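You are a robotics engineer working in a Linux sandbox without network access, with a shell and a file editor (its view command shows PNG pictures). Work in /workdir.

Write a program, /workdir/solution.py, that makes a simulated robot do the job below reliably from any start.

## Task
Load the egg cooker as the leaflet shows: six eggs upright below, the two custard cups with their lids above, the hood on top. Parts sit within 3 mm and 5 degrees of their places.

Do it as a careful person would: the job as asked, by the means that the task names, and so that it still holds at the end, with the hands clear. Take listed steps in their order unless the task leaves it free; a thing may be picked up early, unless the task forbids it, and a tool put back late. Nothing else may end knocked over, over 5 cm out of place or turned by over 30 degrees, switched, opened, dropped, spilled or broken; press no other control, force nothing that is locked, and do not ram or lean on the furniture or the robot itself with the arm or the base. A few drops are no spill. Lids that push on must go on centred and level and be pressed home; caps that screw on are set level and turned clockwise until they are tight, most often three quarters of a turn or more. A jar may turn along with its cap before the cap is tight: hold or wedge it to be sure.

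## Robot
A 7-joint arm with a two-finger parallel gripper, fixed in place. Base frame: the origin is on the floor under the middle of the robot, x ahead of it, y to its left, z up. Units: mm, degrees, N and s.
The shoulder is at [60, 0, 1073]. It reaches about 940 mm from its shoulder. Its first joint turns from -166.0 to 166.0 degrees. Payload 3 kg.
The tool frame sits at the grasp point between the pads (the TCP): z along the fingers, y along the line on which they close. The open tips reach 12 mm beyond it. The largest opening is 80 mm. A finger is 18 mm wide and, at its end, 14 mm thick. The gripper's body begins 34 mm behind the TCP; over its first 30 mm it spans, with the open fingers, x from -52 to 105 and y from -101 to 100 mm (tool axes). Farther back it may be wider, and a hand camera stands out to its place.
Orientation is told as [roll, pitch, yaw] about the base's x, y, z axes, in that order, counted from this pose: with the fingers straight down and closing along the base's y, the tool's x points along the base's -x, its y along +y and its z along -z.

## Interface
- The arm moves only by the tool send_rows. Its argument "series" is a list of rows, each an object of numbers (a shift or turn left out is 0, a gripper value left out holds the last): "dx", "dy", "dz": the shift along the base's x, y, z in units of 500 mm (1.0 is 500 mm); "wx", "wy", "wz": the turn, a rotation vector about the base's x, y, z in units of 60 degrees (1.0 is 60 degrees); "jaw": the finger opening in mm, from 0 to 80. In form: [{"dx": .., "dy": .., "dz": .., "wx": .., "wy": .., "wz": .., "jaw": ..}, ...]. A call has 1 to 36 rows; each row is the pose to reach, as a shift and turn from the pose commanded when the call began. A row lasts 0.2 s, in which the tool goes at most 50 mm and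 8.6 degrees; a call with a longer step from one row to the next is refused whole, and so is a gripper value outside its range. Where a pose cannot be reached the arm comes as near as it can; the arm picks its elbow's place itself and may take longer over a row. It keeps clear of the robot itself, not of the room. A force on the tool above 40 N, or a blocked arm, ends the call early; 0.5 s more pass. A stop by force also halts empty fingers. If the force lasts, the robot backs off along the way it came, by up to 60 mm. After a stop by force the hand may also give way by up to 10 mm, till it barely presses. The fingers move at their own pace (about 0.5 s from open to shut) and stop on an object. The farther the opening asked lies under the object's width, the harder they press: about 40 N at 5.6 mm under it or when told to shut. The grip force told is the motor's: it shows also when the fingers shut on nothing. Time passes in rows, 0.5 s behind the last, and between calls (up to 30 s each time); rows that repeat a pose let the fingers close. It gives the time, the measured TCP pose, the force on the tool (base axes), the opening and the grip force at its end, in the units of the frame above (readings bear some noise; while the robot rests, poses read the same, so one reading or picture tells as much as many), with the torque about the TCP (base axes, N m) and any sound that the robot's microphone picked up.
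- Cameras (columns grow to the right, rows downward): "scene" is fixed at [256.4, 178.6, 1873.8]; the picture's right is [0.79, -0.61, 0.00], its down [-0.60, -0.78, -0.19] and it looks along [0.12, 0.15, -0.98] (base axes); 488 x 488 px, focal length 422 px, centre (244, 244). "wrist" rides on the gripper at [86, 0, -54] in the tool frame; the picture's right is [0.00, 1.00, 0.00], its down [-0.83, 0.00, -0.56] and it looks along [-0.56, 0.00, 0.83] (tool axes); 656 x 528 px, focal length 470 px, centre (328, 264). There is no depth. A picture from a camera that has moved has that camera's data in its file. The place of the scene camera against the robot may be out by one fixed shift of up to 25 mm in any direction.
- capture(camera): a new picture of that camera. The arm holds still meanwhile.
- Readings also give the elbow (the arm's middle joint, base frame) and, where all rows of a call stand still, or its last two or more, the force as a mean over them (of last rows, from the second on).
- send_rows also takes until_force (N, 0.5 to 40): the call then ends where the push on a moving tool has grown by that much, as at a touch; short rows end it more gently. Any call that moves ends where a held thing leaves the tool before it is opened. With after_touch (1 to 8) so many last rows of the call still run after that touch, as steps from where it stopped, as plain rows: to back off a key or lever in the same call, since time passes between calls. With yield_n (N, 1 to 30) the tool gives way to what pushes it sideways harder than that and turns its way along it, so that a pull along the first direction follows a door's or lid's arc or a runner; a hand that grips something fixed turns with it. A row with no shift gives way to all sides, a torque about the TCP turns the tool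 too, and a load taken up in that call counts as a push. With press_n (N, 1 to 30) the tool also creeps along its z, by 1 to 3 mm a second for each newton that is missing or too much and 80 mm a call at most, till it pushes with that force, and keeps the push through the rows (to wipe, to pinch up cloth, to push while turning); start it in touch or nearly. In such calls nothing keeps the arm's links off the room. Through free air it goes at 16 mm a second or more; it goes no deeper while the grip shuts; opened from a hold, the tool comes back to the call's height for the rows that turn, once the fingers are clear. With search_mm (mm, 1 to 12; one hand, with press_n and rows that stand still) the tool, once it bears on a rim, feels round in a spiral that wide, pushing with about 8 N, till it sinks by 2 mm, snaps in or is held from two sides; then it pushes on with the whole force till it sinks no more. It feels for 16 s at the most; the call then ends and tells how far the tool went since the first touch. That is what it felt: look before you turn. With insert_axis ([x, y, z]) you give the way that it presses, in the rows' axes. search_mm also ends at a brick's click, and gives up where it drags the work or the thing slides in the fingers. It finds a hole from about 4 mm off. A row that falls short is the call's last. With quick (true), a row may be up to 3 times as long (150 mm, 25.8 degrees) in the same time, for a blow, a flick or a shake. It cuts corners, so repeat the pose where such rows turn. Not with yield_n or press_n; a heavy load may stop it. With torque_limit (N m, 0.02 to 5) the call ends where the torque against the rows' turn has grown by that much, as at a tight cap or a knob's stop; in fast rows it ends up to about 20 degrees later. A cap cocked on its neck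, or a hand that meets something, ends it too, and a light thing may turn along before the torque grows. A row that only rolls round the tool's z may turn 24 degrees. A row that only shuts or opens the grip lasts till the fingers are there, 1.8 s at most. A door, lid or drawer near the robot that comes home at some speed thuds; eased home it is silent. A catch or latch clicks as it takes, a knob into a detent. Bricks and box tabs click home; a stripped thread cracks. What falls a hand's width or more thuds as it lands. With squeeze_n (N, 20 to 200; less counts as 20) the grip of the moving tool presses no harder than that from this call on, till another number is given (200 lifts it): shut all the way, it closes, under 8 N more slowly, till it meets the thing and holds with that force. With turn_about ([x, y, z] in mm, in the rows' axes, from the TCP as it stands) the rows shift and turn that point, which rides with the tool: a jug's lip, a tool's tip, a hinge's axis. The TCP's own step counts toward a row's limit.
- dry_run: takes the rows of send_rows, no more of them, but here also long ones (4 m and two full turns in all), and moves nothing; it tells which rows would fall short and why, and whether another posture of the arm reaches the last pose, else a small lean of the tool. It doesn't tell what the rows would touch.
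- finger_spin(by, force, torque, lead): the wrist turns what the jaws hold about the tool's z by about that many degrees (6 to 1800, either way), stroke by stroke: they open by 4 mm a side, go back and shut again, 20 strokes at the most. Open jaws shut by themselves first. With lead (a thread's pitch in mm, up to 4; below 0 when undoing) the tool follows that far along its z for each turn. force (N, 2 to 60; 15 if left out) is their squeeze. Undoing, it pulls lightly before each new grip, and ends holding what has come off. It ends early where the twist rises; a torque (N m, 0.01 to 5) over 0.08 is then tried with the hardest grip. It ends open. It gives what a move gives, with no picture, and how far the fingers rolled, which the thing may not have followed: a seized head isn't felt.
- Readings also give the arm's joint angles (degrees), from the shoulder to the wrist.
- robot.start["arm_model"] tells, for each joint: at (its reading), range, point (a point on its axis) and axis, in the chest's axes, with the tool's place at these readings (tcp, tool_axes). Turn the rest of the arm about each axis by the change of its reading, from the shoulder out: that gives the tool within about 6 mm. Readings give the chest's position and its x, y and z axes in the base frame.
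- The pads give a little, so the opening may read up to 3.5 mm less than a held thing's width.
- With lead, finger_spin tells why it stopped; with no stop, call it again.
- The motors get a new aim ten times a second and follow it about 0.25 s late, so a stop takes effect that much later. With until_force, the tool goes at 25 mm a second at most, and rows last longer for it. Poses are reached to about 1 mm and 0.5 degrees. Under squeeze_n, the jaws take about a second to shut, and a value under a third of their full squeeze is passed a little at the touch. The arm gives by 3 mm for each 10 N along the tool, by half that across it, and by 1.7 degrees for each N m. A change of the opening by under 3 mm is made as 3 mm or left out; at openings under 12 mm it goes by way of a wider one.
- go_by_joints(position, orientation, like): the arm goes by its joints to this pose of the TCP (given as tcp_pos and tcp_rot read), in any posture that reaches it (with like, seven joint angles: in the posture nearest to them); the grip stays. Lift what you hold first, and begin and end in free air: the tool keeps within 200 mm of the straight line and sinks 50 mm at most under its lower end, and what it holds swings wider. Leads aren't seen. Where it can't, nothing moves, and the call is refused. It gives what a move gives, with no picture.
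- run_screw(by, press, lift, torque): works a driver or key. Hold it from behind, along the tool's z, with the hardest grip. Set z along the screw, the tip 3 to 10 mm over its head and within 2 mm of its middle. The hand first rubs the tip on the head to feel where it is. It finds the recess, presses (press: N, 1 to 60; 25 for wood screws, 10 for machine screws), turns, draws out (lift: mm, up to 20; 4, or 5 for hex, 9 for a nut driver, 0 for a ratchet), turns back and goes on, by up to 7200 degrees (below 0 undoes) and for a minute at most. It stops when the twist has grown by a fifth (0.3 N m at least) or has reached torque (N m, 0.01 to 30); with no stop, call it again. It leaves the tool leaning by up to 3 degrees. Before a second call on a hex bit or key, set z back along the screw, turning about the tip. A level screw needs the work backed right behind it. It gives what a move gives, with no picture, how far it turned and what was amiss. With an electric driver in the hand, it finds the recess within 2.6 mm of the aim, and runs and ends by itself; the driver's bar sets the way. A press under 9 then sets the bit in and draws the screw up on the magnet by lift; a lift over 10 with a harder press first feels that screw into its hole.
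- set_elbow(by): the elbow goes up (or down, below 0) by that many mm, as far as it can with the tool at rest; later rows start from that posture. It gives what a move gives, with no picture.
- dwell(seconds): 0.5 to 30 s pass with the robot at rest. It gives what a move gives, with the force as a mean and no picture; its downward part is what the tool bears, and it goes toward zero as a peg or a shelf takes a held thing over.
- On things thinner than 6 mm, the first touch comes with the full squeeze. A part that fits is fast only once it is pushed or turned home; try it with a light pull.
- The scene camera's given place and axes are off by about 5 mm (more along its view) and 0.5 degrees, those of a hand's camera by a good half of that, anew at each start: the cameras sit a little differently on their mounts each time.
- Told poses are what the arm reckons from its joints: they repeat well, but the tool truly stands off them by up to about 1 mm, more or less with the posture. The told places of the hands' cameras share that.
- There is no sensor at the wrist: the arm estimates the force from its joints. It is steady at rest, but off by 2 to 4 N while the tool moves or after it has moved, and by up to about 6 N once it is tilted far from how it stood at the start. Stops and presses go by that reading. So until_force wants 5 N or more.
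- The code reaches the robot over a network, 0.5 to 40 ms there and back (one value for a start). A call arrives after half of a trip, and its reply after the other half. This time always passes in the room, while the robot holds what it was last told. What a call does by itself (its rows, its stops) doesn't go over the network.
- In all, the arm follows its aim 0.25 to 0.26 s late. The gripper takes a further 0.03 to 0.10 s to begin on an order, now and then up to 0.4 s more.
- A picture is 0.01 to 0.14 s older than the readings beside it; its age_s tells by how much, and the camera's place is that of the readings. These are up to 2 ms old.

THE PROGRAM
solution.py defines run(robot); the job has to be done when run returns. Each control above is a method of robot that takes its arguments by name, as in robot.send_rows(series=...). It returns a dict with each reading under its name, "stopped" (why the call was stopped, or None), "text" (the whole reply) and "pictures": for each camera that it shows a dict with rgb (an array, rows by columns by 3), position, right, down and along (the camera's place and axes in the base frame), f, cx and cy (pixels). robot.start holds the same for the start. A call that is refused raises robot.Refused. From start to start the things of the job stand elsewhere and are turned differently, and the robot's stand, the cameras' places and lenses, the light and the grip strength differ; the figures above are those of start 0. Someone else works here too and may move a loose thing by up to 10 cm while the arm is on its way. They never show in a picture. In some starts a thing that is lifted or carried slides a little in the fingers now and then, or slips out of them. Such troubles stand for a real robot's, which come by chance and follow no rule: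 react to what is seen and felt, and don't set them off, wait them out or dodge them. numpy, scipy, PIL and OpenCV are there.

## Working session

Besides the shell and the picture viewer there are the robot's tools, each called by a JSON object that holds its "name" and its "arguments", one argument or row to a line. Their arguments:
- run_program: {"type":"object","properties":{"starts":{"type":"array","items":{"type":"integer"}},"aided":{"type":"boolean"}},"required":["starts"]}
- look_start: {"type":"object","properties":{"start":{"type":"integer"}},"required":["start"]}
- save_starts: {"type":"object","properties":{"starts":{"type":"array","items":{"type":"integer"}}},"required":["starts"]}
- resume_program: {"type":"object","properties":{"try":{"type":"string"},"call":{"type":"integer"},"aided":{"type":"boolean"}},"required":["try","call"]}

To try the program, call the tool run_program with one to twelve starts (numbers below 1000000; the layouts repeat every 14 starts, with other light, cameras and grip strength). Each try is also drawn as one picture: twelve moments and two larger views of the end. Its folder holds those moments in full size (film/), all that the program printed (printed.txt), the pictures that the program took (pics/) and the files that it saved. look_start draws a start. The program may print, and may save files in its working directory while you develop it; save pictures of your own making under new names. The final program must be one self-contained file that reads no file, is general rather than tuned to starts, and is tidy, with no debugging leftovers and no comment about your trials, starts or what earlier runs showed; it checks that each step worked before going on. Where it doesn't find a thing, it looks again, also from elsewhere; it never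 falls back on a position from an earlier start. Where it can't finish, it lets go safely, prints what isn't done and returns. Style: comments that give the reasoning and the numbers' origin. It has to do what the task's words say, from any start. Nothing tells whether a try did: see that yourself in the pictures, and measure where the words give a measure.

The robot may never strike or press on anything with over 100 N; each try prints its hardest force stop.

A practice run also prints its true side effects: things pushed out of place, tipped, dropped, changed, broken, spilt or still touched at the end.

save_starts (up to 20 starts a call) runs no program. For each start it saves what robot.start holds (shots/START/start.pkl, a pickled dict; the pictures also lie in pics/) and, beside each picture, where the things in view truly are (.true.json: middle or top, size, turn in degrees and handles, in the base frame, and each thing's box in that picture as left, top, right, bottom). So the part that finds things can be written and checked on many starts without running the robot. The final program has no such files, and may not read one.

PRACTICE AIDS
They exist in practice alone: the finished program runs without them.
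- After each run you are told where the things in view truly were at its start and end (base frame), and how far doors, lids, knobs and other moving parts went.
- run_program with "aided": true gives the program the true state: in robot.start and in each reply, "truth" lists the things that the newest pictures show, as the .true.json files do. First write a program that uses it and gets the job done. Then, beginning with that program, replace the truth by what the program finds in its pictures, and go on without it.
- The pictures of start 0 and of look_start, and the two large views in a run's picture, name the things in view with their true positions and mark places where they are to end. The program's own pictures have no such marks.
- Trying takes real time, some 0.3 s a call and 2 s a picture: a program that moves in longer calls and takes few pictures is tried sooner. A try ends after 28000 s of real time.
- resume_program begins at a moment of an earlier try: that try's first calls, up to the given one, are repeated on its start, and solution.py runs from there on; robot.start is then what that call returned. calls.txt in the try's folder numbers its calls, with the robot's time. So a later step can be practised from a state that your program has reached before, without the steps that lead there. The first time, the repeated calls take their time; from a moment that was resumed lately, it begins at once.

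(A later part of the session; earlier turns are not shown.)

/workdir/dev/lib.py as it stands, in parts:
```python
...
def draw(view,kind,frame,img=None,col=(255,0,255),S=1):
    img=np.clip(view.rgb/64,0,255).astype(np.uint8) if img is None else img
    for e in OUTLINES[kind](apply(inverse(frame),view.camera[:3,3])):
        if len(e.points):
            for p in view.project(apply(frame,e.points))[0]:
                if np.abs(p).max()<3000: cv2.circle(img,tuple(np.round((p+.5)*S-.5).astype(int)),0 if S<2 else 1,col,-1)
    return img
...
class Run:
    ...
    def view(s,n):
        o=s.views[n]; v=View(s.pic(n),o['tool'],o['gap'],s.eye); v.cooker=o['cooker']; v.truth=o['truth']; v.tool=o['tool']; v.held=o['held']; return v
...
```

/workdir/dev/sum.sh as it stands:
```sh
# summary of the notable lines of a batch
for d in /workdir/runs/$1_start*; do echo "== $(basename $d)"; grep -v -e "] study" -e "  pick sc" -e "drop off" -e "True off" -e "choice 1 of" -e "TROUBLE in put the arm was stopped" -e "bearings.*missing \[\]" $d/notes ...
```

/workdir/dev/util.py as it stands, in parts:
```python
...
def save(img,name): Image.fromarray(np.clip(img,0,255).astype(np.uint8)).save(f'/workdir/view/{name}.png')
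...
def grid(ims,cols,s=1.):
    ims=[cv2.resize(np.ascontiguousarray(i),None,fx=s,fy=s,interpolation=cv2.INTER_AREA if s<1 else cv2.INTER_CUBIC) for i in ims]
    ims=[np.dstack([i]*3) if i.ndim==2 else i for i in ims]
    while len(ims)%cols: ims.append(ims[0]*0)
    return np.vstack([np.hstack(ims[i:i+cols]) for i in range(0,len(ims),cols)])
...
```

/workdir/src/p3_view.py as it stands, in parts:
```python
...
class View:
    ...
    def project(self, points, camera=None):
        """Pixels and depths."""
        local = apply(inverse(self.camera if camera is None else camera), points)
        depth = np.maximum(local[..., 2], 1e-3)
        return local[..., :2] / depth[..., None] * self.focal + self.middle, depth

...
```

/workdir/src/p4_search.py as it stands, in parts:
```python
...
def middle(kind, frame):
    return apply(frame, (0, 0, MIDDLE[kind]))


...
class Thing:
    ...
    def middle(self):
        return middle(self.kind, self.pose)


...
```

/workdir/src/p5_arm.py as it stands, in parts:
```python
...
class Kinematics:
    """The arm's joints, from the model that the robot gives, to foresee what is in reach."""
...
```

{"name": "run_program", "arguments": {
  "starts": [167,168,174,179,170,171,175,177,180,173],
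  "aided": true
}}

```text
start 167: the program ran to its end; ended at 786 s after 343 calls; force stops 0; side effects: none; picture: runs/017_start167/film.png
truly, at the start (base frame, mm): egg rack middle [129.0, 757.0, 769.0], turned -41.0 degrees; egg middle [725.0, 155.0, 776.0], turned -104.0 degrees; egg middle [495.0, 303.0, 776.0], turned -173.0 degrees; egg middle [605.0, 419.0, 776.0], turned -44.0 degrees; egg middle [671.0, 261.0, 782.0], turned -45.0 degrees; egg middle [689.0, 344.0, 776.0], turned 91.0 degrees; egg middle [770.0, 250.0, 776.0], turned 126.0 degrees; steam collar middle [324.0, 812.0, 779.0], turned -45.0 degrees; cup shelf middle [402.0, 449.0, 766.0], turned 140.0 degrees; custard cup middle [426.0, 695.0, 768.0], turned -45.0 degrees; cup lid middle [346.0, 630.0, 761.0], turned -50.0 degrees; custard cup middle [653.0, 469.0, 768.0], turned -45.0 degrees; cup lid middle [557.0, 373.0, 761.0], turned -45.0 degrees; steam hood middle [832.0, 430.0, 793.0], turned -123.0 degrees
truly, at the end (base frame, mm): egg rack middle [528.0, 571.0, 815.0], turned -45.0 degrees; egg middle [463.0, 593.0, 814.0], turned -70.0 degrees; egg middle [507.0, 549.0, 814.0], turned -59.0 degrees; egg middle [550.0, 506.0, 814.0], turned 176.0 degrees; steam collar middle [529.0, 571.0, 831.0], turned -45.0 degrees; cup shelf middle [529.0, 571.0, 869.0], turned 135.0 degrees; custard cup middle [492.0, 608.0, 875.0], turned 72.0 degrees; cup lid middle [492.0, 608.0, 902.0], turned 7.0 degrees; custard cup middle [566.0, 534.0, 875.0], turned -70.0 degrees; cup lid middle [566.0, 535.0, 902.0], turned -105.0 degrees; steam hood middle [529.0, 571.0, 900.0], turned -45.0 degrees
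the cooker is loaded

start 168: the program ran to its end; ended at 995 s after 440 calls; force stops 0; side effects: none; picture: runs/017_start168/film.png
truly, at the start (base frame, mm): egg rack middle [53.0, 583.0, 769.0], turned 142.0 degrees; egg middle [390.0, 185.0, 776.0], turned 98.0 degrees; egg middle [521.0, 199.0, 782.0], turned -45.0 degrees; egg middle [745.0, 99.0, 762.0], turned -3.0 degrees; egg middle [608.0, 375.0, 776.0], turned 108.0 degrees; egg middle [570.0, 6.0, 776.0], turned 46.0 degrees; egg middle [609.0, 111.0, 782.0], turned -45.0 degrees; steam collar middle [233.0, 784.0, 778.0], turned 175.0 degrees; cup shelf middle [310.0, 352.0, 766.0], turned -45.0 degrees; custard cup middle [320.0, 589.0, 768.0], turned -45.0 degrees; cup lid middle [153.0, 403.0, 760.0], turned -122.0 degrees; custard cup middle [510.0, 323.0, 768.0], turned -24.0 degrees; cup lid middle [453.0, 242.0, 761.0], turned 51.0 degrees; steam hood middle [742.0, 288.0, 793.0], turned 29.0 degrees
truly, at the end (base frame, mm): egg rack middle [424.0, 465.0, 815.0], turned 135.0 degrees; egg middle [402.0, 531.0, 813.0], turned 119.0 degrees; egg middle [445.0, 400.0, 813.0], turned -30.0 degrees; egg middle [358.0, 487.0, 814.0], turned 153.0 degrees; steam collar middle [424.0, 465.0, 831.0], turned 135.0 degrees; cup shelf middle [424.0, 464.0, 869.0], turned -45.0 degrees; custard cup middle [388.0, 500.0, 875.0], turned 107.0 degrees; cup lid middle [388.0, 500.0, 902.0], turned -89.0 degrees; custard cup middle [461.0, 428.0, 875.0], turned -49.0 degrees; cup lid middle [461.0, 428.0, 902.0], turned 70.0 degrees; steam hood middle [424.0, 465.0, 900.0], turned 135.0 degrees; egg cooker middle [420.0, 463.0, 778.0], turned -45.0 degrees; black work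 board middle [380.0, 423.0, 752.0], turned -45.0 degrees
the shelf was moved
the shelf was moved
the arm was stopped: stopped in row 5: the held thing left the tool; the commanded pose is now the measured one
the cooker is loaded

start 174: the program ran to its end; ended at 918 s after 404 calls; force stops 0; side effects: none; picture: runs/017_start174/film.png
truly, at the start (base frame, mm): egg rack middle [168.0, 515.0, 769.0], turned -45.0 degrees; egg middle [548.0, 84.0, 781.0], turned -45.0 degrees; egg middle [479.0, 110.0, 776.0], turned 178.0 degrees; egg middle [592.0, 40.0, 781.0], turned -45.0 degrees; egg middle [636.0, 84.0, 781.0], turned -45.0 degrees; egg middle [636.0, -4.0, 781.0], turned -45.0 degrees; egg middle [721.0, -57.0, 762.0], turned -166.0 degrees; steam collar middle [289.0, 635.0, 779.0], turned -45.0 degrees; cup shelf middle [380.0, 281.0, 766.0], turned -45.0 degrees; custard cup middle [391.0, 518.0, 768.0], turned -45.0 degrees; cup lid middle [264.0, 400.0, 761.0], turned -27.0 degrees; custard cup middle [619.0, 274.0, 768.0], turned 129.0 degrees; cup lid middle [552.0, 210.0, 761.0], turned -51.0 degrees; steam hood middle [798.0, 193.0, 793.0], turned 9.0 degrees; egg cooker middle [491.0, 392.0, 778.0], turned -45.0 degrees; black work board middle [451.0, 352.0, 752.0], turned -45.0 degrees
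truly, at the end (base frame, mm): egg rack middle [494.0, 394.0, 815.0], turned -45.0 degrees; egg middle [516.0, 328.0, 815.0], turned 135.0 degrees; steam collar middle [494.0, 395.0, 831.0], turned -45.0 degrees; cup shelf middle [494.0, 394.0, 869.0], turned -45.0 degrees; custard cup middle [531.0, 357.0, 875.0], turned 86.0 degrees; cup lid middle [531.0, 357.0, 902.0], turned -88.0 degrees; custard cup middle [457.0, 431.0, 875.0], turned 100.0 degrees; cup lid middle [457.0, 430.0, 902.0], turned -51.0 degrees; steam hood middle [493.0, 395.0, 900.0], turned 135.0 degrees; egg cooker middle [491.0, 392.0, 778.0], turned -45.0 degrees; black work board middle [451.0, 352.0, 752.0], turned -45.0 degrees
the cooker is loaded

start 179: the program ran to its end; ended at 875 s after 379 calls; force stops 0; side effects: none; picture: runs/017_start179/film.png
truly, at the start (base frame, mm): egg rack middle [133.0, 550.0, 769.0], turned -45.0 degrees; egg middle [513.0, 120.0, 782.0], turned -45.0 degrees; egg middle [556.0, 163.0, 782.0], turned -45.0 degrees; egg middle [556.0, 76.0, 782.0], turned -45.0 degrees; egg middle [685.0, -55.0, 761.0], turned -95.0 degrees; egg middle [600.0, 32.0, 782.0], turned -45.0 degrees; egg middle [528.0, 223.0, 776.0], turned -59.0 degrees; steam collar middle [253.0, 670.0, 779.0], turned -45.0 degrees; cup shelf middle [345.0, 317.0, 766.0], turned -45.0 degrees; custard cup middle [356.0, 554.0, 768.0], turned -45.0 degrees; cup lid middle [260.0, 458.0, 761.0], turned -45.0 degrees; custard cup middle [625.0, 284.0, 768.0], turned 66.0 degrees; cup lid middle [402.0, 165.0, 761.0], turned 62.0 degrees; steam hood middle [753.0, 156.0, 793.0], turned 28.0 degrees; egg cooker middle [455.0, 427.0, 778.0], turned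 -45.0 degrees; black work board middle [416.0, 387.0, 752.0], turned -45.0 degrees
truly, at the end (base frame, mm): egg rack middle [459.0, 430.0, 815.0], turned -45.0 degrees; egg middle [481.0, 364.0, 813.0], turned -30.0 degrees; steam collar middle [459.0, 430.0, 831.0], turned -45.0 degrees; cup shelf middle [459.0, 430.0, 869.0], turned -45.0 degrees; custard cup middle [422.0, 466.0, 875.0], turned 94.0 degrees; cup lid middle [496.0, 392.0, 902.0], turned -80.0 degrees; custard cup middle [496.0, 393.0, 875.0], turned 21.0 degrees; cup lid middle [422.0, 465.0, 902.0], turned 94.0 degrees; steam hood middle [459.0, 429.0, 900.0], turned 135.0 degrees; egg cooker middle [455.0, 427.0, 778.0], turned -45.0 degrees; black work board middle [416.0, 388.0, 752.0], turned -45.0 degrees
the cup was moved
the cup was moved
the cooker is loaded

start 170: the program ran to its end; ended at 423 s after 212 calls; force stops 0; side effects: none; picture: runs/017_start170/film.png
truly, at the start (base frame, mm): egg rack middle [98.0, 515.0, 769.0], turned -45.0 degrees; egg middle [477.0, 84.0, 782.0], turned -45.0 degrees; egg middle [632.0, 301.0, 776.0], turned -136.0 degrees; egg middle [521.0, 40.0, 782.0], turned -45.0 degrees; egg middle [418.0, 111.0, 776.0], turned 140.0 degrees; egg middle [607.0, -123.0, 762.0], turned 80.0 degrees; egg middle [656.0, -60.0, 762.0], turned -121.0 degrees; steam collar middle [200.0, 726.0, 777.0], turned 154.0 degrees; cup shelf middle [310.0, 281.0, 766.0], turned -45.0 degrees; custard cup middle [350.0, 544.0, 768.0], turned 121.0 degrees; cup lid middle [200.0, 407.0, 761.0], turned -4.0 degrees; custard cup middle [547.0, 292.0, 768.0], turned -45.0 degrees; cup lid middle [494.0, 221.0, 761.0], turned 105.0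 degrees; steam hood middle [713.0, 158.0, 793.0], turned 121.0 degrees; egg cooker middle [420.0, 392.0, 778.0], turned -45.0 degrees; black work board middle [380.0, 352.0, 752.0], turned -45.0 degrees
truly, at the end (base frame, mm): egg rack middle [422.0, 395.0, 815.0], turned -45.0 degrees; egg middle [444.0, 329.0, 814.0], turned -22.0 degrees; egg middle [400.0, 461.0, 814.0], turned -137.0 degrees; egg middle [400.0, 373.0, 814.0], turned 13.0 degrees; egg middle [444.0, 417.0, 814.0], turned 72.0 degrees; egg middle [479.0, 89.0, 781.0], turned 175.0 degrees; steam collar middle [200.0, 726.0, 777.0], turned 154.0 degrees; cup shelf middle [310.0, 281.0, 766.0], turned -45.0 degrees; custard cup middle [350.0, 544.0, 768.0], turned 121.0 degrees; cup lid middle [200.0, 407.0, 761.0], turned -4.0 degrees; custard cup middle [547.0, 292.0, 768.0], turned -45.0 degrees; cup lid middle [494.0, 221.0, 761.0], turned 105.0 degrees; steam hood middle [713.0, 158.0, 793.0], turned 121.0 degrees
found no place to look from
the arm fell short of its aim
found no place to look from
the arm fell short of its aim
found no place to look from
the arm fell short of its aim
found no place to look from
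the arm fell short of its aim
found no place to look from
the arm fell short of its aim
found no place to look from
the arm fell short of its aim
found no place to look from
the arm fell short of its aim
found no place to look from
the arm fell short of its aim
found no place to look from
the arm fell short of its aim
found no place to look from
the arm fell short of its aim
found no place to look from
the arm fell short of its aim
found no place to look from
the arm fell short of its aim
found no place to look from
the arm fell short of its aim
found no place to look from
the arm fell short of its aim
found no place to look from
the arm fell short of its aim
found no place to look from
the arm fell short of its aim
found no place to look from
the arm fell short of its aim
found no place to look from
the arm fell short of its aim
found no place to look from
the arm fell short of its aim
found no place to look from
the arm fell short of its aim
found no place to look from
the arm fell short of its aim
found no place to look from
the arm fell short of its aim
found no place to look from
the arm fell short of its aim
found no place to look from
the arm fell short of its aim
found no place to look from
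the arm fell short of its aim
found no place to look from
the arm fell short of its aim
found no place to look from
the arm fell short of its aim
found no place to look from
the arm fell short of its aim
the arm fell short of its aim
not loaded: egg, collar, shelf, cup, lid, hood

start 171: the program ran to its end; ended at 949 s after 411 calls; force stops 0; side effects: none; picture: runs/017_start171/film.png
truly, at the start (base frame, mm): egg rack middle [168.0, 646.0, 769.0], turned 131.0 degrees; egg middle [750.0, -40.0, 762.0], turned 84.0 degrees; egg middle [663.0, 199.0, 782.0], turned -45.0 degrees; egg middle [663.0, 111.0, 782.0], turned -45.0 degrees; egg middle [500.0, 207.0, 776.0], turned -147.0 degrees; egg middle [706.0, 67.0, 782.0], turned -45.0 degrees; egg middle [853.0, 61.0, 761.0], turned -168.0 degrees; steam collar middle [351.0, 747.0, 779.0], turned -54.0 degrees; cup shelf middle [451.0, 352.0, 766.0], turned -45.0 degrees; custard cup middle [462.0, 589.0, 768.0], turned -45.0 degrees; cup lid middle [255.0, 444.0, 760.0], turned -92.0 degrees; custard cup middle [688.0, 363.0, 768.0], turned -45.0 degrees; cup lid middle [609.0, 260.0, 761.0], turned 20.0 degrees; steam hood middle [869.0, 243.0, 793.0], turned 68.0 degrees; black work board middle [522.0, 423.0, 752.0], turned -45.0 degrees
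truly, at the end (base frame, mm): egg rack middle [564.0, 466.0, 815.0], turned 135.0 degrees; egg middle [586.0, 400.0, 814.0], turned -142.0 degrees; egg middle [542.0, 444.0, 814.0], turned -147.0 degrees; egg middle [498.0, 487.0, 814.0], turned -103.0 degrees; steam collar middle [565.0, 465.0, 831.0], turned -45.0 degrees; cup shelf middle [565.0, 466.0, 869.0], turned -45.0 degrees; custard cup middle [528.0, 502.0, 875.0], turned 87.0 degrees; cup lid middle [528.0, 502.0, 902.0], turned -70.0 degrees; custard cup middle [602.0, 429.0, 875.0], turned -76.0 degrees; cup lid middle [602.0, 429.0, 902.0], turned -9.0 degrees; steam hood middle [564.0, 466.0, 900.0], turned 135.0 degrees
the egg was moved
the cooker is loaded

start 175: the program ran to its end; ended at 877 s after 374 calls; force stops 0; side effects: none; picture: runs/017_start175/film.png
truly, at the start (base frame, mm): egg rack middle [133.0, 479.0, 769.0], turned -45.0 degrees; egg middle [652.0, 190.0, 776.0], turned -12.0 degrees; egg middle [669.0, -116.0, 762.0], turned 55.0 degrees; egg middle [556.0, 5.0, 781.0], turned -45.0 degrees; egg middle [600.0, 49.0, 781.0], turned -45.0 degrees; egg middle [600.0, -39.0, 781.0], turned -45.0 degrees; egg middle [644.0, 5.0, 781.0], turned -45.0 degrees; steam collar middle [238.0, 660.0, 779.0], turned 5.0 degrees; cup shelf middle [345.0, 246.0, 766.0], turned -45.0 degrees; custard cup middle [402.0, 525.0, 768.0], turned 156.0 degrees; cup lid middle [295.0, 432.0, 761.0], turned -147.0 degrees; custard cup middle [545.0, 197.0, 768.0], turned 49.0 degrees; cup lid middle [426.0, 106.0, 761.0], turned 26.0 degrees; steam hood middle [780.0, 138.0, 792.0], turned -138.0 degrees; black work board middle [416.0, 317.0, 752.0], turned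 -45.0 degrees; egg cooker middle [455.0, 356.0, 778.0], turned -45.0 degrees
truly, at the end (base frame, mm): egg rack middle [460.0, 359.0, 815.0], turned -45.0 degrees; steam collar middle [459.0, 359.0, 831.0], turned -45.0 degrees; cup shelf middle [460.0, 359.0, 869.0], turned -45.0 degrees; custard cup middle [423.0, 395.0, 875.0], turned -51.0 degrees; cup lid middle [496.0, 321.0, 902.0], turned -45.0 degrees; custard cup middle [497.0, 322.0, 875.0], turned -12.0 degrees; cup lid middle [424.0, 395.0, 902.0], turned 71.0 degrees; steam hood middle [459.0, 358.0, 900.0], turned -45.0 degrees; egg cooker middle [456.0, 356.0, 778.0], turned -45.0 degrees; black work board middle [416.0, 317.0, 752.0], turned -45.0 degrees
the cooker is loaded

start 177: the program ran to its end; ended at 894 s after 386 calls; force stops 0; side effects: none; picture: runs/017_start177/film.png
truly, at the start (base frame, mm): egg rack middle [137.0, 665.0, 769.0], turned -42.0 degrees; egg middle [548.0, 226.0, 782.0], turned -45.0 degrees; egg middle [592.0, 269.0, 782.0], turned -45.0 degrees; egg middle [664.0, 375.0, 776.0], turned -45.0 degrees; egg middle [569.0, 372.0, 776.0], turned -99.0 degrees; egg middle [636.0, 138.0, 782.0], turned -45.0 degrees; egg middle [749.0, 94.0, 762.0], turned 27.0 degrees; steam collar middle [248.0, 838.0, 779.0], turned 155.0 degrees; cup shelf middle [380.0, 423.0, 766.0], turned -45.0 degrees; custard cup middle [400.0, 716.0, 768.0], turned -7.0 degrees; cup lid middle [232.0, 501.0, 761.0], turned 158.0 degrees; custard cup middle [647.0, 450.0, 768.0], turned 134.0 degrees; cup lid middle [467.0, 247.0, 761.0], turned -135.0 degrees; steam hood middle [834.0, 321.0, 792.0], turned -176.0 degrees; black work board middle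 [451.0, 494.0, 752.0], turned -45.0 degrees; egg cooker middle [491.0, 533.0, 778.0], turned -45.0 degrees
truly, at the end (base frame, mm): egg rack middle [494.0, 536.0, 815.0], turned -45.0 degrees; egg middle [429.0, 558.0, 813.0], turned 0.0 degrees; egg middle [472.0, 514.0, 813.0], turned 180.0 degrees; egg middle [516.0, 470.0, 815.0], turned -15.0 degrees; egg middle [560.0, 514.0, 814.0], turned -62.0 degrees; steam collar middle [494.0, 536.0, 831.0], turned 135.0 degrees; cup shelf middle [494.0, 536.0, 869.0], turned -44.0 degrees; custard cup middle [532.0, 499.0, 875.0], turned -87.0 degrees; cup lid middle [531.0, 500.0, 902.0], turned 129.0 degrees; custard cup middle [457.0, 572.0, 875.0], turned 69.0 degrees; cup lid middle [457.0, 573.0, 902.0], turned -105.0 degrees; steam hood middle [494.0, 535.0, 900.0], turned -44.0 degrees
found no place to look from
the cooker is loaded

start 180: the program ran to its end; ended at 1105 s after 477 calls; force stops 0; side effects: none; picture: runs/017_start180/film.png
truly, at the start (base frame, mm): egg rack middle [133.0, 621.0, 769.0], turned -45.0 degrees; egg middle [513.0, 190.0, 781.0], turned -45.0 degrees; egg middle [699.0, 39.0, 761.0], turned 4.0 degrees; egg middle [683.0, 355.0, 776.0], turned 157.0 degrees; egg middle [600.0, 190.0, 781.0], turned -45.0 degrees; egg middle [728.0, 79.0, 762.0], turned 49.0 degrees; egg middle [644.0, 146.0, 781.0], turned -45.0 degrees; steam collar middle [256.0, 802.0, 779.0], turned -165.0 degrees; cup shelf middle [345.0, 387.0, 766.0], turned -45.0 degrees; custard cup middle [332.0, 596.0, 768.0], turned -110.0 degrees; cup lid middle [262.0, 548.0, 761.0], turned 45.0 degrees; custard cup middle [619.0, 429.0, 768.0], turned 103.0 degrees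; cup lid middle [486.0, 290.0, 761.0], turned 149.0 degrees; steam hood middle [757.0, 215.0, 793.0], turned 124.0 degrees; egg cooker middle [455.0, 498.0, 778.0], turned -45.0 degrees; black work board middle [416.0, 458.0, 752.0], turned -45.0 degrees
truly, at the end (base frame, mm): egg rack middle [458.0, 500.0, 815.0], turned -45.0 degrees; egg middle [480.0, 434.0, 815.0], turned -135.0 degrees; steam collar middle [458.0, 500.0, 831.0], turned 135.0 degrees; cup shelf middle [458.0, 501.0, 869.0], turned -45.0 degrees; custard cup middle [421.0, 537.0, 875.0], turned -4.0 degrees; cup lid middle [494.0, 463.0, 902.0], turned -4.0 degrees; custard cup middle [495.0, 463.0, 875.0], turned 56.0 degrees; cup lid middle [421.0, 537.0, 902.0], turned 159.0 degrees; steam hood middle [458.0, 500.0, 900.0], turned 135.0 degrees; egg cooker middle [455.0, 498.0, 778.0], turned -45.0 degrees; black work board middle [416.0, 458.0, 752.0], turned -45.0 degrees
the egg was moved
the cooker is loaded

start 173: the program ran to its end; ended at 966 s after 424 calls; force stops 0; side effects: none; picture: runs/017_start173/film.png
truly, at the start (base frame, mm): egg rack middle [239.0, 585.0, 769.0], turned -45.0 degrees; egg middle [619.0, 155.0, 781.0], turned -45.0 degrees; egg middle [663.0, 199.0, 781.0], turned -45.0 degrees; egg middle [663.0, 111.0, 781.0], turned -45.0 degrees; egg middle [706.0, 155.0, 781.0], turned -45.0 degrees; egg middle [706.0, 67.0, 781.0], turned -45.0 degrees; egg middle [661.0, 312.0, 776.0], turned 36.0 degrees; steam collar middle [367.0, 743.0, 779.0], turned -112.0 degrees; cup shelf middle [451.0, 352.0, 766.0], turned -45.0 degrees; custard cup middle [424.0, 581.0, 768.0], turned -154.0 degrees; cup lid middle [321.0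, 450.0, 761.0], turned -3.0 degrees; custard cup middle [855.0, 146.0, 768.0], turned -42.0 degrees; cup lid middle [559.0, 239.0, 761.0], turned 57.0 degrees; steam hood middle [829.0, 291.0, 793.0], turned 47.0 degrees; black work board middle [522.0, 423.0, 752.0], turned -45.0 degrees
truly, at the end (base frame, mm): egg rack middle [564.0, 465.0, 815.0], turned -45.0 degrees; egg middle [498.0, 486.0, 814.0], turned 79.0 degrees; egg middle [587.0, 399.0, 813.0], turned -60.0 degrees; egg middle [543.0, 443.0, 814.0], turned -87.0 degrees; steam collar middle [565.0, 465.0, 831.0], turned -45.0 degrees; cup shelf middle [564.0, 465.0, 869.0], turned -45.0 degrees; custard cup middle [527.0, 501.0, 875.0], turned -40.0 degrees; cup lid middle [528.0, 501.0, 902.0], turned -46.0 degrees; custard cup middle [602.0, 428.0, 875.0], turned -12.0 degrees; cup lid middle [602.0, 428.0, 902.0], turned 76.0 degrees; steam hood middle [565.0, 465.0, 900.0], turned 135.0 degrees
the arm was stopped: stopped in row 6: the held thing left the tool; the commanded pose is now the measured one
the cooker is loaded
```

```bash
cd /workdir; sh dev/sum.sh 017; grep -h "check collar" runs/017*/notes.txt | sed 's/true-est.*| free/free/; s/true-est.*//' ; grep -h -B1 "check collar" runs/01[567]*/notes.txt | grep drop | sed 's/.*off-seat//; s/stance.*//' | tr '\n' ' '
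```

```text
== 017_start167
[92|p31]  check egg False off [ 0.4  0.4 -0.6] 4.2 true-est [-0.1 -0.2 -1.4] tilt 1/4.1 | free 0.72  
[179|p53]  check egg False off [ 0.2  0.2 -0.7] 4.2 true-est [ 0.1 -0.1 -1.2] tilt 2/4.1 | free 0.71  
[194|p56]  check egg False off [ 0.2  1.  -1.2] 3.8 true-est [-0.8 -0.8 -0.8] tilt 1/3.7 | free 0.69  
[343|p93] cpu 67 MB 260 undone [] clock [784.4]
== 017_start168
[95|p31]  check egg False off [ 0.7  0.6 -1.2] 5.1 true-est [-0.4 -0.1 -0.3] tilt 1/5.2 | free 0.70  
[136|p41]  check egg False off [ 0.6  0.  -0.4] 3.8 true-est [-0.7  0.4 -0.8] tilt 2/3.8 | free 0.71  
[182|p53]  check egg False off [ 0.4  0.3 -1.6] 4.8 true-est [-0.2  0.3 -0.8] tilt 1/4.8 | free 0.75  
[197|p56]  check egg False off [ 0.9  0.9 -0.9] 3.7 true-est [-0.6 -0.4 -0.5] tilt 2/3.8 | free 0.68  
[202|p58]  check egg False off [ 0.3  0.1 -1. ] 4.0 true-est [-0.5 -0.6 -0.3] tilt 2/4.0 | free 0.88  
[245|p68]  check egg False off [ 0.   0.6 -0.9] 5.6 true-est [-0.8 -0.1 -0.5] tilt 2/5.6 | free 0.63  
[290|p79] TROUBLE in pick the shelf was moved
[297|p81] TROUBLE in study the shelf was moved
[390|p104]   STOP: stopped in row 5: the held thing left the tool [0.3, -0.1, 0.1] gap 0.0
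[398|p106] SEARCH lid missing []
[440|p116] cpu 76 MB 266 undone [] clock [993.5]
== 017_start170
[74|p26]  check egg False off [ 0.2 -0.4  0.1] 4.1 true-est [-0.5  0.8 -1.5] tilt 0/4.0 | free 0.73  
[155|p47] TROUBLE in study found no place to look from
[157|p47] TROUBLE in overlook the arm fell short of its aim
[158|p47] TROUBLE in study found no place to look from
[160|p47] TROUBLE in study found no place to look from
[162|p47] TROUBLE in study found no place to look from
[164|p47] TROUBLE in study found no place to look from
[166|p47] TROUBLE in study found no place to look from
[168|p47] TROUBLE in study found no place to look from
[170|p47] TROUBLE in study found no place to look from
[172|p47] TROUBLE in study found no place to look from
[174|p47] TROUBLE in study found no place to look from
[176|p47] TROUBLE in study found no place to look from
[178|p47] TROUBLE in study found no place to look from
[180|p47] TROUBLE in study found no place to look from
[182|p47] TROUBLE in study found no place to look from
[184|p47] TROUBLE in study found no place to look from
[186|p47] TROUBLE in study found no place to look from
[188|p47] TROUBLE in study found no place to look from
[190|p47] TROUBLE in study found no place to look from
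[192|p47] TROUBLE in study found no place to look from
[194|p47] TROUBLE in study found no place to look from
[196|p47] TROUBLE in study found no place to look from
[198|p47] TROUBLE in study found no place to look from
[200|p47] TROUBLE in study found no place to look from
[202|p47] TROUBLE in study found no place to look from
[204|p47] TROUBLE in study found no place to look from
[206|p47] TROUBLE in study found no place to look from
[208|p47] TROUBLE in study found no place to look from
[210|p47] TROUBLE in study found no place to look from
[212|p47] cpu 60 MB 259 undone ['egg', 'collar', 'shelf', 'cup', 'lid', 'hood'] clock [423.4]
== 017_start171
[94|p31]  check egg False off [ 1.9 -0.8 -0.5] 7.1 true-est [-0.3  0.7 -1.7] tilt 7/6.9 | free 0.73  
[142|p44] TROUBLE in pick the egg was moved
[172|p51]  check egg False off [ 1.1 -0.6 -0.3] 6.9 true-est [ 0.4  0.5 -1.9] tilt 5/6.8 | free 0.77  
[411|p109] cpu 74 MB 256 undone [] clock [946.8]
== 017_start173
[34|p16] bearings fix [ 0.1 -3.4 -4.1] floor 749.2 missing ['tray']
[92|p31]  check egg False off [ 0.7  0.4 -0.7] 5.3 true-est [-0.3  0.1 -1.3] tilt 2/5.3 | free 0.71  
[179|p53]  check egg False off [ 0.3  0.2 -0.5] 5.9 true-est [-0.   0.4 -1.5] tilt 2/5.9 | free 0.78  
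[194|p56]  check egg False off [ 0.7  0.9 -0.5] 3.3 true-est [-1.3 -0.4 -1.4] tilt 1/3.3 | free 0.71  
[199|p58]  check egg False off [ 0.1  0.6 -0.3] 3.6 true-est [-0.9 -0.1 -1.7] tilt 1/3.6 | free 0.77  
[214|p61]  check egg False off [ 1.1  0.7 -1.3] 5.1 true-est [-1.7 -0.2 -0.7] tilt 2/5.1 | free 0.70  
[219|p63]  check egg False off [ 0.   0.1 -1.1] 4.5 true-est [-0.7  0.4 -0.9] tilt 2/4.4 | free 0.72  
[234|p66]  check egg False off [ 0.4  0.6 -0.7] 4.5 true-est [-1.  -0.1 -1.3] tilt 1/4.5 | free 0.71  
[240|p68]  check egg False off [-0.   0.2 -0.8] 4.0 true-est [-0.7  0.3 -1.1] tilt 1/4.0 | free 0.74  
[255|p71]  check egg False off [ 0.2  0.5 -0.4] 3.5 true-est [-0.9 -0.  -1.6] tilt 1/3.5 | free 0.70  
[281|p78]  check collar False off [-0.5  1.6 -0.9] 0.6 true-est [ 1.  -0.2 -0.8] tilt 0/0.6 dyaw 0.0 | free 0.42 seated 0.36 
[356|p98]   STOP: stopped in row 6: the held thing left the tool [558.2, 238.6, 918.1] [-0.7, -0.2, -0.8] gap 0.0
[364|p100] SEARCH lid missing []
[424|p115] cpu 80 MB 270 undone [] clock [963.9]
== 017_start174
[73|p26]  check egg False off [ 1.   0.5 -0.4] 3.9 true-est [-1.  -0.9 -1.5] tilt 1/3.9 | free 0.71  
[180|p53]  check egg False off [ 0.8  0.5 -0.6] 4.7 true-est [-0.9  0.1 -1.3] tilt 1/4.7 | free 0.71  
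[195|p56]  check egg False off [ 0.5  0.1 -0.8] 5.2 true-est [-0.4 -0.5 -1.1] tilt 0/5.2 | free 0.69  
[219|p63]  check egg False off [ 0.6  0.1 -0.7] 6.2 true-est [-0.6 -0.4 -1.2] tilt 0/6.2 | free 0.74  
[234|p66]  check egg False off [1.  0.1 0. ] 3.3 true-est [-1.  -0.6 -1.9] tilt 3/3.4 | free 0.70  
[381|p103]  check hood False off [ 0.7 -0.3  2.2] 2.5 true-est [-0.2 -0.3  0.3] tilt 2/2.6 dyaw 0.3 | free 0.65 seated 0.39 
[385|p105]  check hood False off [ 0.7 -0.2  2.4] 2.5 true-est [-0.2 -0.4  0.1] tilt 2/2.6 dyaw 0.2 | free 0.70 seated 0.48 
[404|p108] cpu 75 MB 262 undone [] clock [916.3]
== 017_start175
[76|p26]  check egg False off [ 1.2  0.2 -0.7] 4.2 true-est [-1.1 -0.2 -0.9] tilt 0/4.2 | free 0.68  
[182|p53]  check egg False off [ 0.8 -0.2 -0.8] 5.3 true-est [-0.7  0.2 -0.8] tilt 1/5.2 | free 0.77  
[199|p56]  check egg False off [ 1.8  0.1 -0.6] 3.3 true-est [-0.7 -0.2 -1. ] tilt 2/3.3 | free 0.69  
[246|p68]  check collar False off [-2.  -0.1  2.6] 1.5 true-est [ 1.6  1.4 -3.9] tilt 0/1.5 dyaw 0.0 | free 0.48 seated 0.39 
[374|p100] cpu 69 MB 266 undone [] clock [874.8]
== 017_start177
[93|p31]  check egg False off [ 0.5  0.8 -0.2] 3.5 true-est [ 0.2 -1.  -0.9] tilt 0/3.5 | free 0.66  
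[181|p53]  check egg False off [0.4 0.5 0.6] 3.9 true-est [ 0.3 -0.7 -0.7] tilt 0/3.9 | free 0.72  
[196|p56]  check egg False off [ 1.1  0.7 -0.2] 3.5 true-est [-0.3 -0.8 -0.9] tilt 1/3.5 | free 0.66  
[220|p63]  check egg False off [0.7 0.3 0.1] 3.5 true-est [-0.1 -0.4 -1.2] tilt 1/3.5 | free 0.72  
[235|p66]  check egg False off [ 1.1  0.8 -0.2] 3.4 true-est [-0.3 -1.  -0.9] tilt 2/3.4 | free 0.67  
[242|p69] TROUBLE in study found no place to look from
[386|p104] cpu 69 MB 263 undone [] clock [892.0]
== 017_start179
[73|p26]  check egg False off [ 0.1  0.7 -0.1] 4.2 true-est [-0.7  0.3 -1.5] tilt 1/4.2 | free 0.71  
[184|p53]  check egg False off [ 0.2  0.7 -0.6] 3.7 true-est [-0.8  0.3 -1. ] tilt 1/3.7 | free 0.75  
[267|p74] TROUBLE in pick the cup was moved
[294|p81] TROUBLE in study the cup was moved
[379|p101] cpu 68 MB 262 undone [] clock [873.3]
== 017_start180
[90|p31]  check egg False off [ 0.2  1.2 -1.4] 4.0 true-est [-0.3 -0.3 -0.4] tilt 1/3.9 | free 0.68  
[113|p36]  check egg False off [ 0.6  2.1 -2. ] 1.1 true-est [-0.3  0.9 -0.7] tilt 1/1.0 | free 0.75  
[117|p38] TROUBLE in study the egg was moved
[144|p45]  plan egg [] choice 2 of 3 2s
[165|p50]  check egg False off [ 0.2  1.3 -1.3] 5.1 true-est [-0.3  0.7 -1.5] tilt 0/5.0 | free 0.76  
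[185|p53]  check egg False off [ 0.   1.2 -0.7] 6.1 true-est [-1.   0.8 -1. ] tilt 2/6.0 | free 0.73  
[256|p72]  check egg False off [-0.4  0.1 -0.5] 5.1 true-est [-0.6  0.9 -1.2] tilt 2/5.0 | free 0.82  
[477|p125] cpu 98 MB 263 undone [] clock [1102.8]
[220|p63]  check collar True off [-0.3 -1.1  0.4] 0.6 free 0.53 seated 0.52 
[283|p76]  check collar True off [-0.4 -0.4  0.3] 0.7 free 0.47 seated 0.42 
[291|p79]  check collar True off [-0.2 -1.3  0.5] 0.7 free 0.46 seated 0.41 
[281|p78]  check collar False off [-0.5  1.6 -0.9] 0.6 free 0.42 seated 0.36 
[285|p80]  check collar True off [ 1.6  0.2 -1.7] 0.6 free 0.45 seated 0.42 
[260|p73]  check collar True off [-0.4  0.6  0. ] 0.7 free 0.39 seated 0.36 
[246|p68]  check collar False off [-2.  -0.1  2.6] 1.5 free 0.48 seated 0.39 
[250|p70]  check collar True off [-0.5 -0.8  3.2] 2.1 free 0.42 seated 0.38 
[265|p74]  check collar True off [ 0.2 -1.3  2.1] 1.3 free 0.51 seated 0.47 
[241|p66]  check collar True off [ 0.3 -0.8  0.8] 0.9 free 0.47 seated 0.43 
[355|p95]  check collar True off [-0.2 -1.3 -0.5] 0.4 free 0.53 seated 0.52 
 [ 0.  -0.3  0.8]   [0.2 0.2 0.5]   [ 0.4  0.5 -1.7]   [ 0.1  0.8 -0.9]   [ 0.3 -0.  -0.7]   [ 0.2  0.6 -0.4]   [-0.2  0.7  0. ]   [ 0.3  0.6 -1.5]   [-0.4  0.6  1. ]   [ 0.3  0.1 -2.4]   [-0.1 -0.1  0.4]   [ 0.3 -0.4 -0.5]   [ 0.3 -0.4 -1.5]   [-0.4 -0.  -0.2]   [ 0.5  0.  -0.9]   [0.7 0.3 0.1]   [0.  0.4 0. ]   [-0.   0.1 -0.4]   [ 0.5  0.3 -2. ]   [0.9 0.  0.5]   [ 0.  -0.1  0.1]  
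```

```bash
cd /workdir && cat > /tmp/t.py <<'EOF'
import sys; sys.path.insert(0,'/workdir/dev')
from lib import *
R=Run('017_start170'); K=Kinematics(R.start); print(K.low,K.high)
L=[l for l in R.log if l[0] not in('state','view')]
for i in range(146,160):
    l=L[i]
    if 'tcp_pos' in l[2]: print(i+1,l[0],l[2]['tcp_pos'],l[2]['tcp_rot'],l[2]['joint angles'],l[2].get('elbow'))
print(L[156][2]['text'][:420])
R=Run('017_start177')
L=[l for l in R.log if l[0] not in('state','view')]
for i in range(238,243):
    l=L[i]
    if 'tcp_pos' in l[2]: print(i+1,l[0],l[2]['tcp_pos'],l[2]['tcp_rot'],l[2]['joint angles'],l[2].get('elbow'))
R=Run('017_start174'); ims=[]
for n in (62,63):
    v=R.view(n); st=[s for s in R.states if s['pics']==63][-1]; e=min([t[1] for t in st['things'] if t[0]=='egg'],key=lambda p:np.linalg.norm(v.project(middle('egg',p))[0]-v.middle))
    im=cv2.resize(np.clip(v.rgb/64,0,255).astype(np.uint8),None,fx=2,fy=2); draw(v,'egg',e,im,S=2); ims.append(im[300:760,380:940])
save(grid(ims,2,1),'v')
EOF
python /tmp/t.py
```

```text
[-164.  -99. -164.    6. -164.  -33. -209.] [164.  99. 164. 174. 164. 179. 119.]
147 set_elbow [477.6, 84.5, 843.0] [-0.2, -34.9, 75.0] [-58.7, 17.3, 64.4, 151.5, 63.4, 19.4, -132.1] [189.9, -70.9, 1364.0]
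148 send_rows [427.5, 98.6, 872.7] [0.0, -17.7, -13.3] [27.2, 9.7, 2.3, 141.2, 141.4, -20.0, -101.9] [177.9, 64.0, 1371.0]
150 send_rows [442.6, 31.2, 861.7] [0.2, -27.8, 56.6] [-77.9, 43.6, 83.0, 142.6, 125.3, -23.7, -190.8] [186.8, -202.9, 1295.0]
152 set_elbow [442.5, 31.3, 861.8] [0.2, -27.8, 56.6] [-76.9, 40.9, 80.8, 141.2, 132.3, -21.9, -197.8] [187.9, -192.9, 1302.9]
153 send_rows [593.6, -88.0, 843.1] [0.0, -27.6, 24.3] [-59.7, 44.9, 58.9, 114.6, 125.8, -23.6, -174.2] [249.1, -183.1, 1266.9]
155 set_elbow [593.6, -88.2, 843.2] [-0.1, -27.7, 24.3] [-57.1, 42.6, 54.4, 112.9, 135.1, -21.9, -182.5] [252.1, -173.0, 1272.9]
156 send_rows [593.0, -88.0, 903.6] [0.0, -27.6, 24.3] [-64.2, 41.1, 64.4, 111.9, 137.3, -29.4, -184.1] [229.0, -179.0, 1288.0]
157 send_rows [592.9, -87.7, 964.8] [-0.1, -28.0, 24.3] [-61.8, 30.8, 57.1, 106.9, 163.8, -32.7, -206.3] [216.0, -144.2, 1321.0]
158 set_elbow [593.0, -87.9, 964.5] [0.0, -28.0, 24.2] [-61.9, 30.9, 57.2, 106.9, 163.9, -32.7, -206.4] [216.0, -144.2, 1321.0]
159 send_rows [592.9, -87.6, 970.0] [-0.5, -28.3, 24.5] [-62.4, 30.2, 57.8, 107.1, 164.0, -32.7, -206.4] [213.0, -141.9, 1324.0]
160 set_elbow [593.0, -87.6, 969.9] [-0.5, -28.3, 24.4] [-62.4, 30.2, 57.8, 107.0, 164.0, -32.7, -206.4] [213.0, -141.9, 1324.0]
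clock: 363.3
tcp_pos: [592.9, -87.7, 964.8]
tcp_rot: [-0.1, -28.0, 24.3]
force: [-1.5, -0.3, 0.1]
moment: [-0.01, -0.21, -0.03]
finger_gap: 79.9
finger_force: 0.0
joint angles: [-61.8, 30.8, 57.1, 106.9, 163.8, -32.7, -206.3]
elbow: [216.0, -144.2, 1321.0]
out of reach, approached as far as the arm can: row 3 (row 3: joint 5, 6 at its end (1 is at the shoulder); short by 9.0 mm and 0.0 degrees)
joints allow a turn ab
239 send_rows [500.3, 548.8, 1004.0] [0.1, 16.4, 30.9] [48.3, 44.7, 2.4, 59.4, 3.7, 91.4, 18.9] [244.0, 211.9, 1239.0]
241 send_rows [297.5, 757.6, 985.7] [0.2, -3.9, 122.5] [62.9, 55.6, 18.8, 47.9, -12.8, 75.9, -46.1] [175.1, 282.9, 1187.0]
243 send_rows [297.6, 757.7, 1013.7] [0.2, -3.9, 122.5] [63.8, 56.1, 18.8, 42.7, -12.7, 80.4, -46.5] [170.8, 285.9, 1185.0]
```

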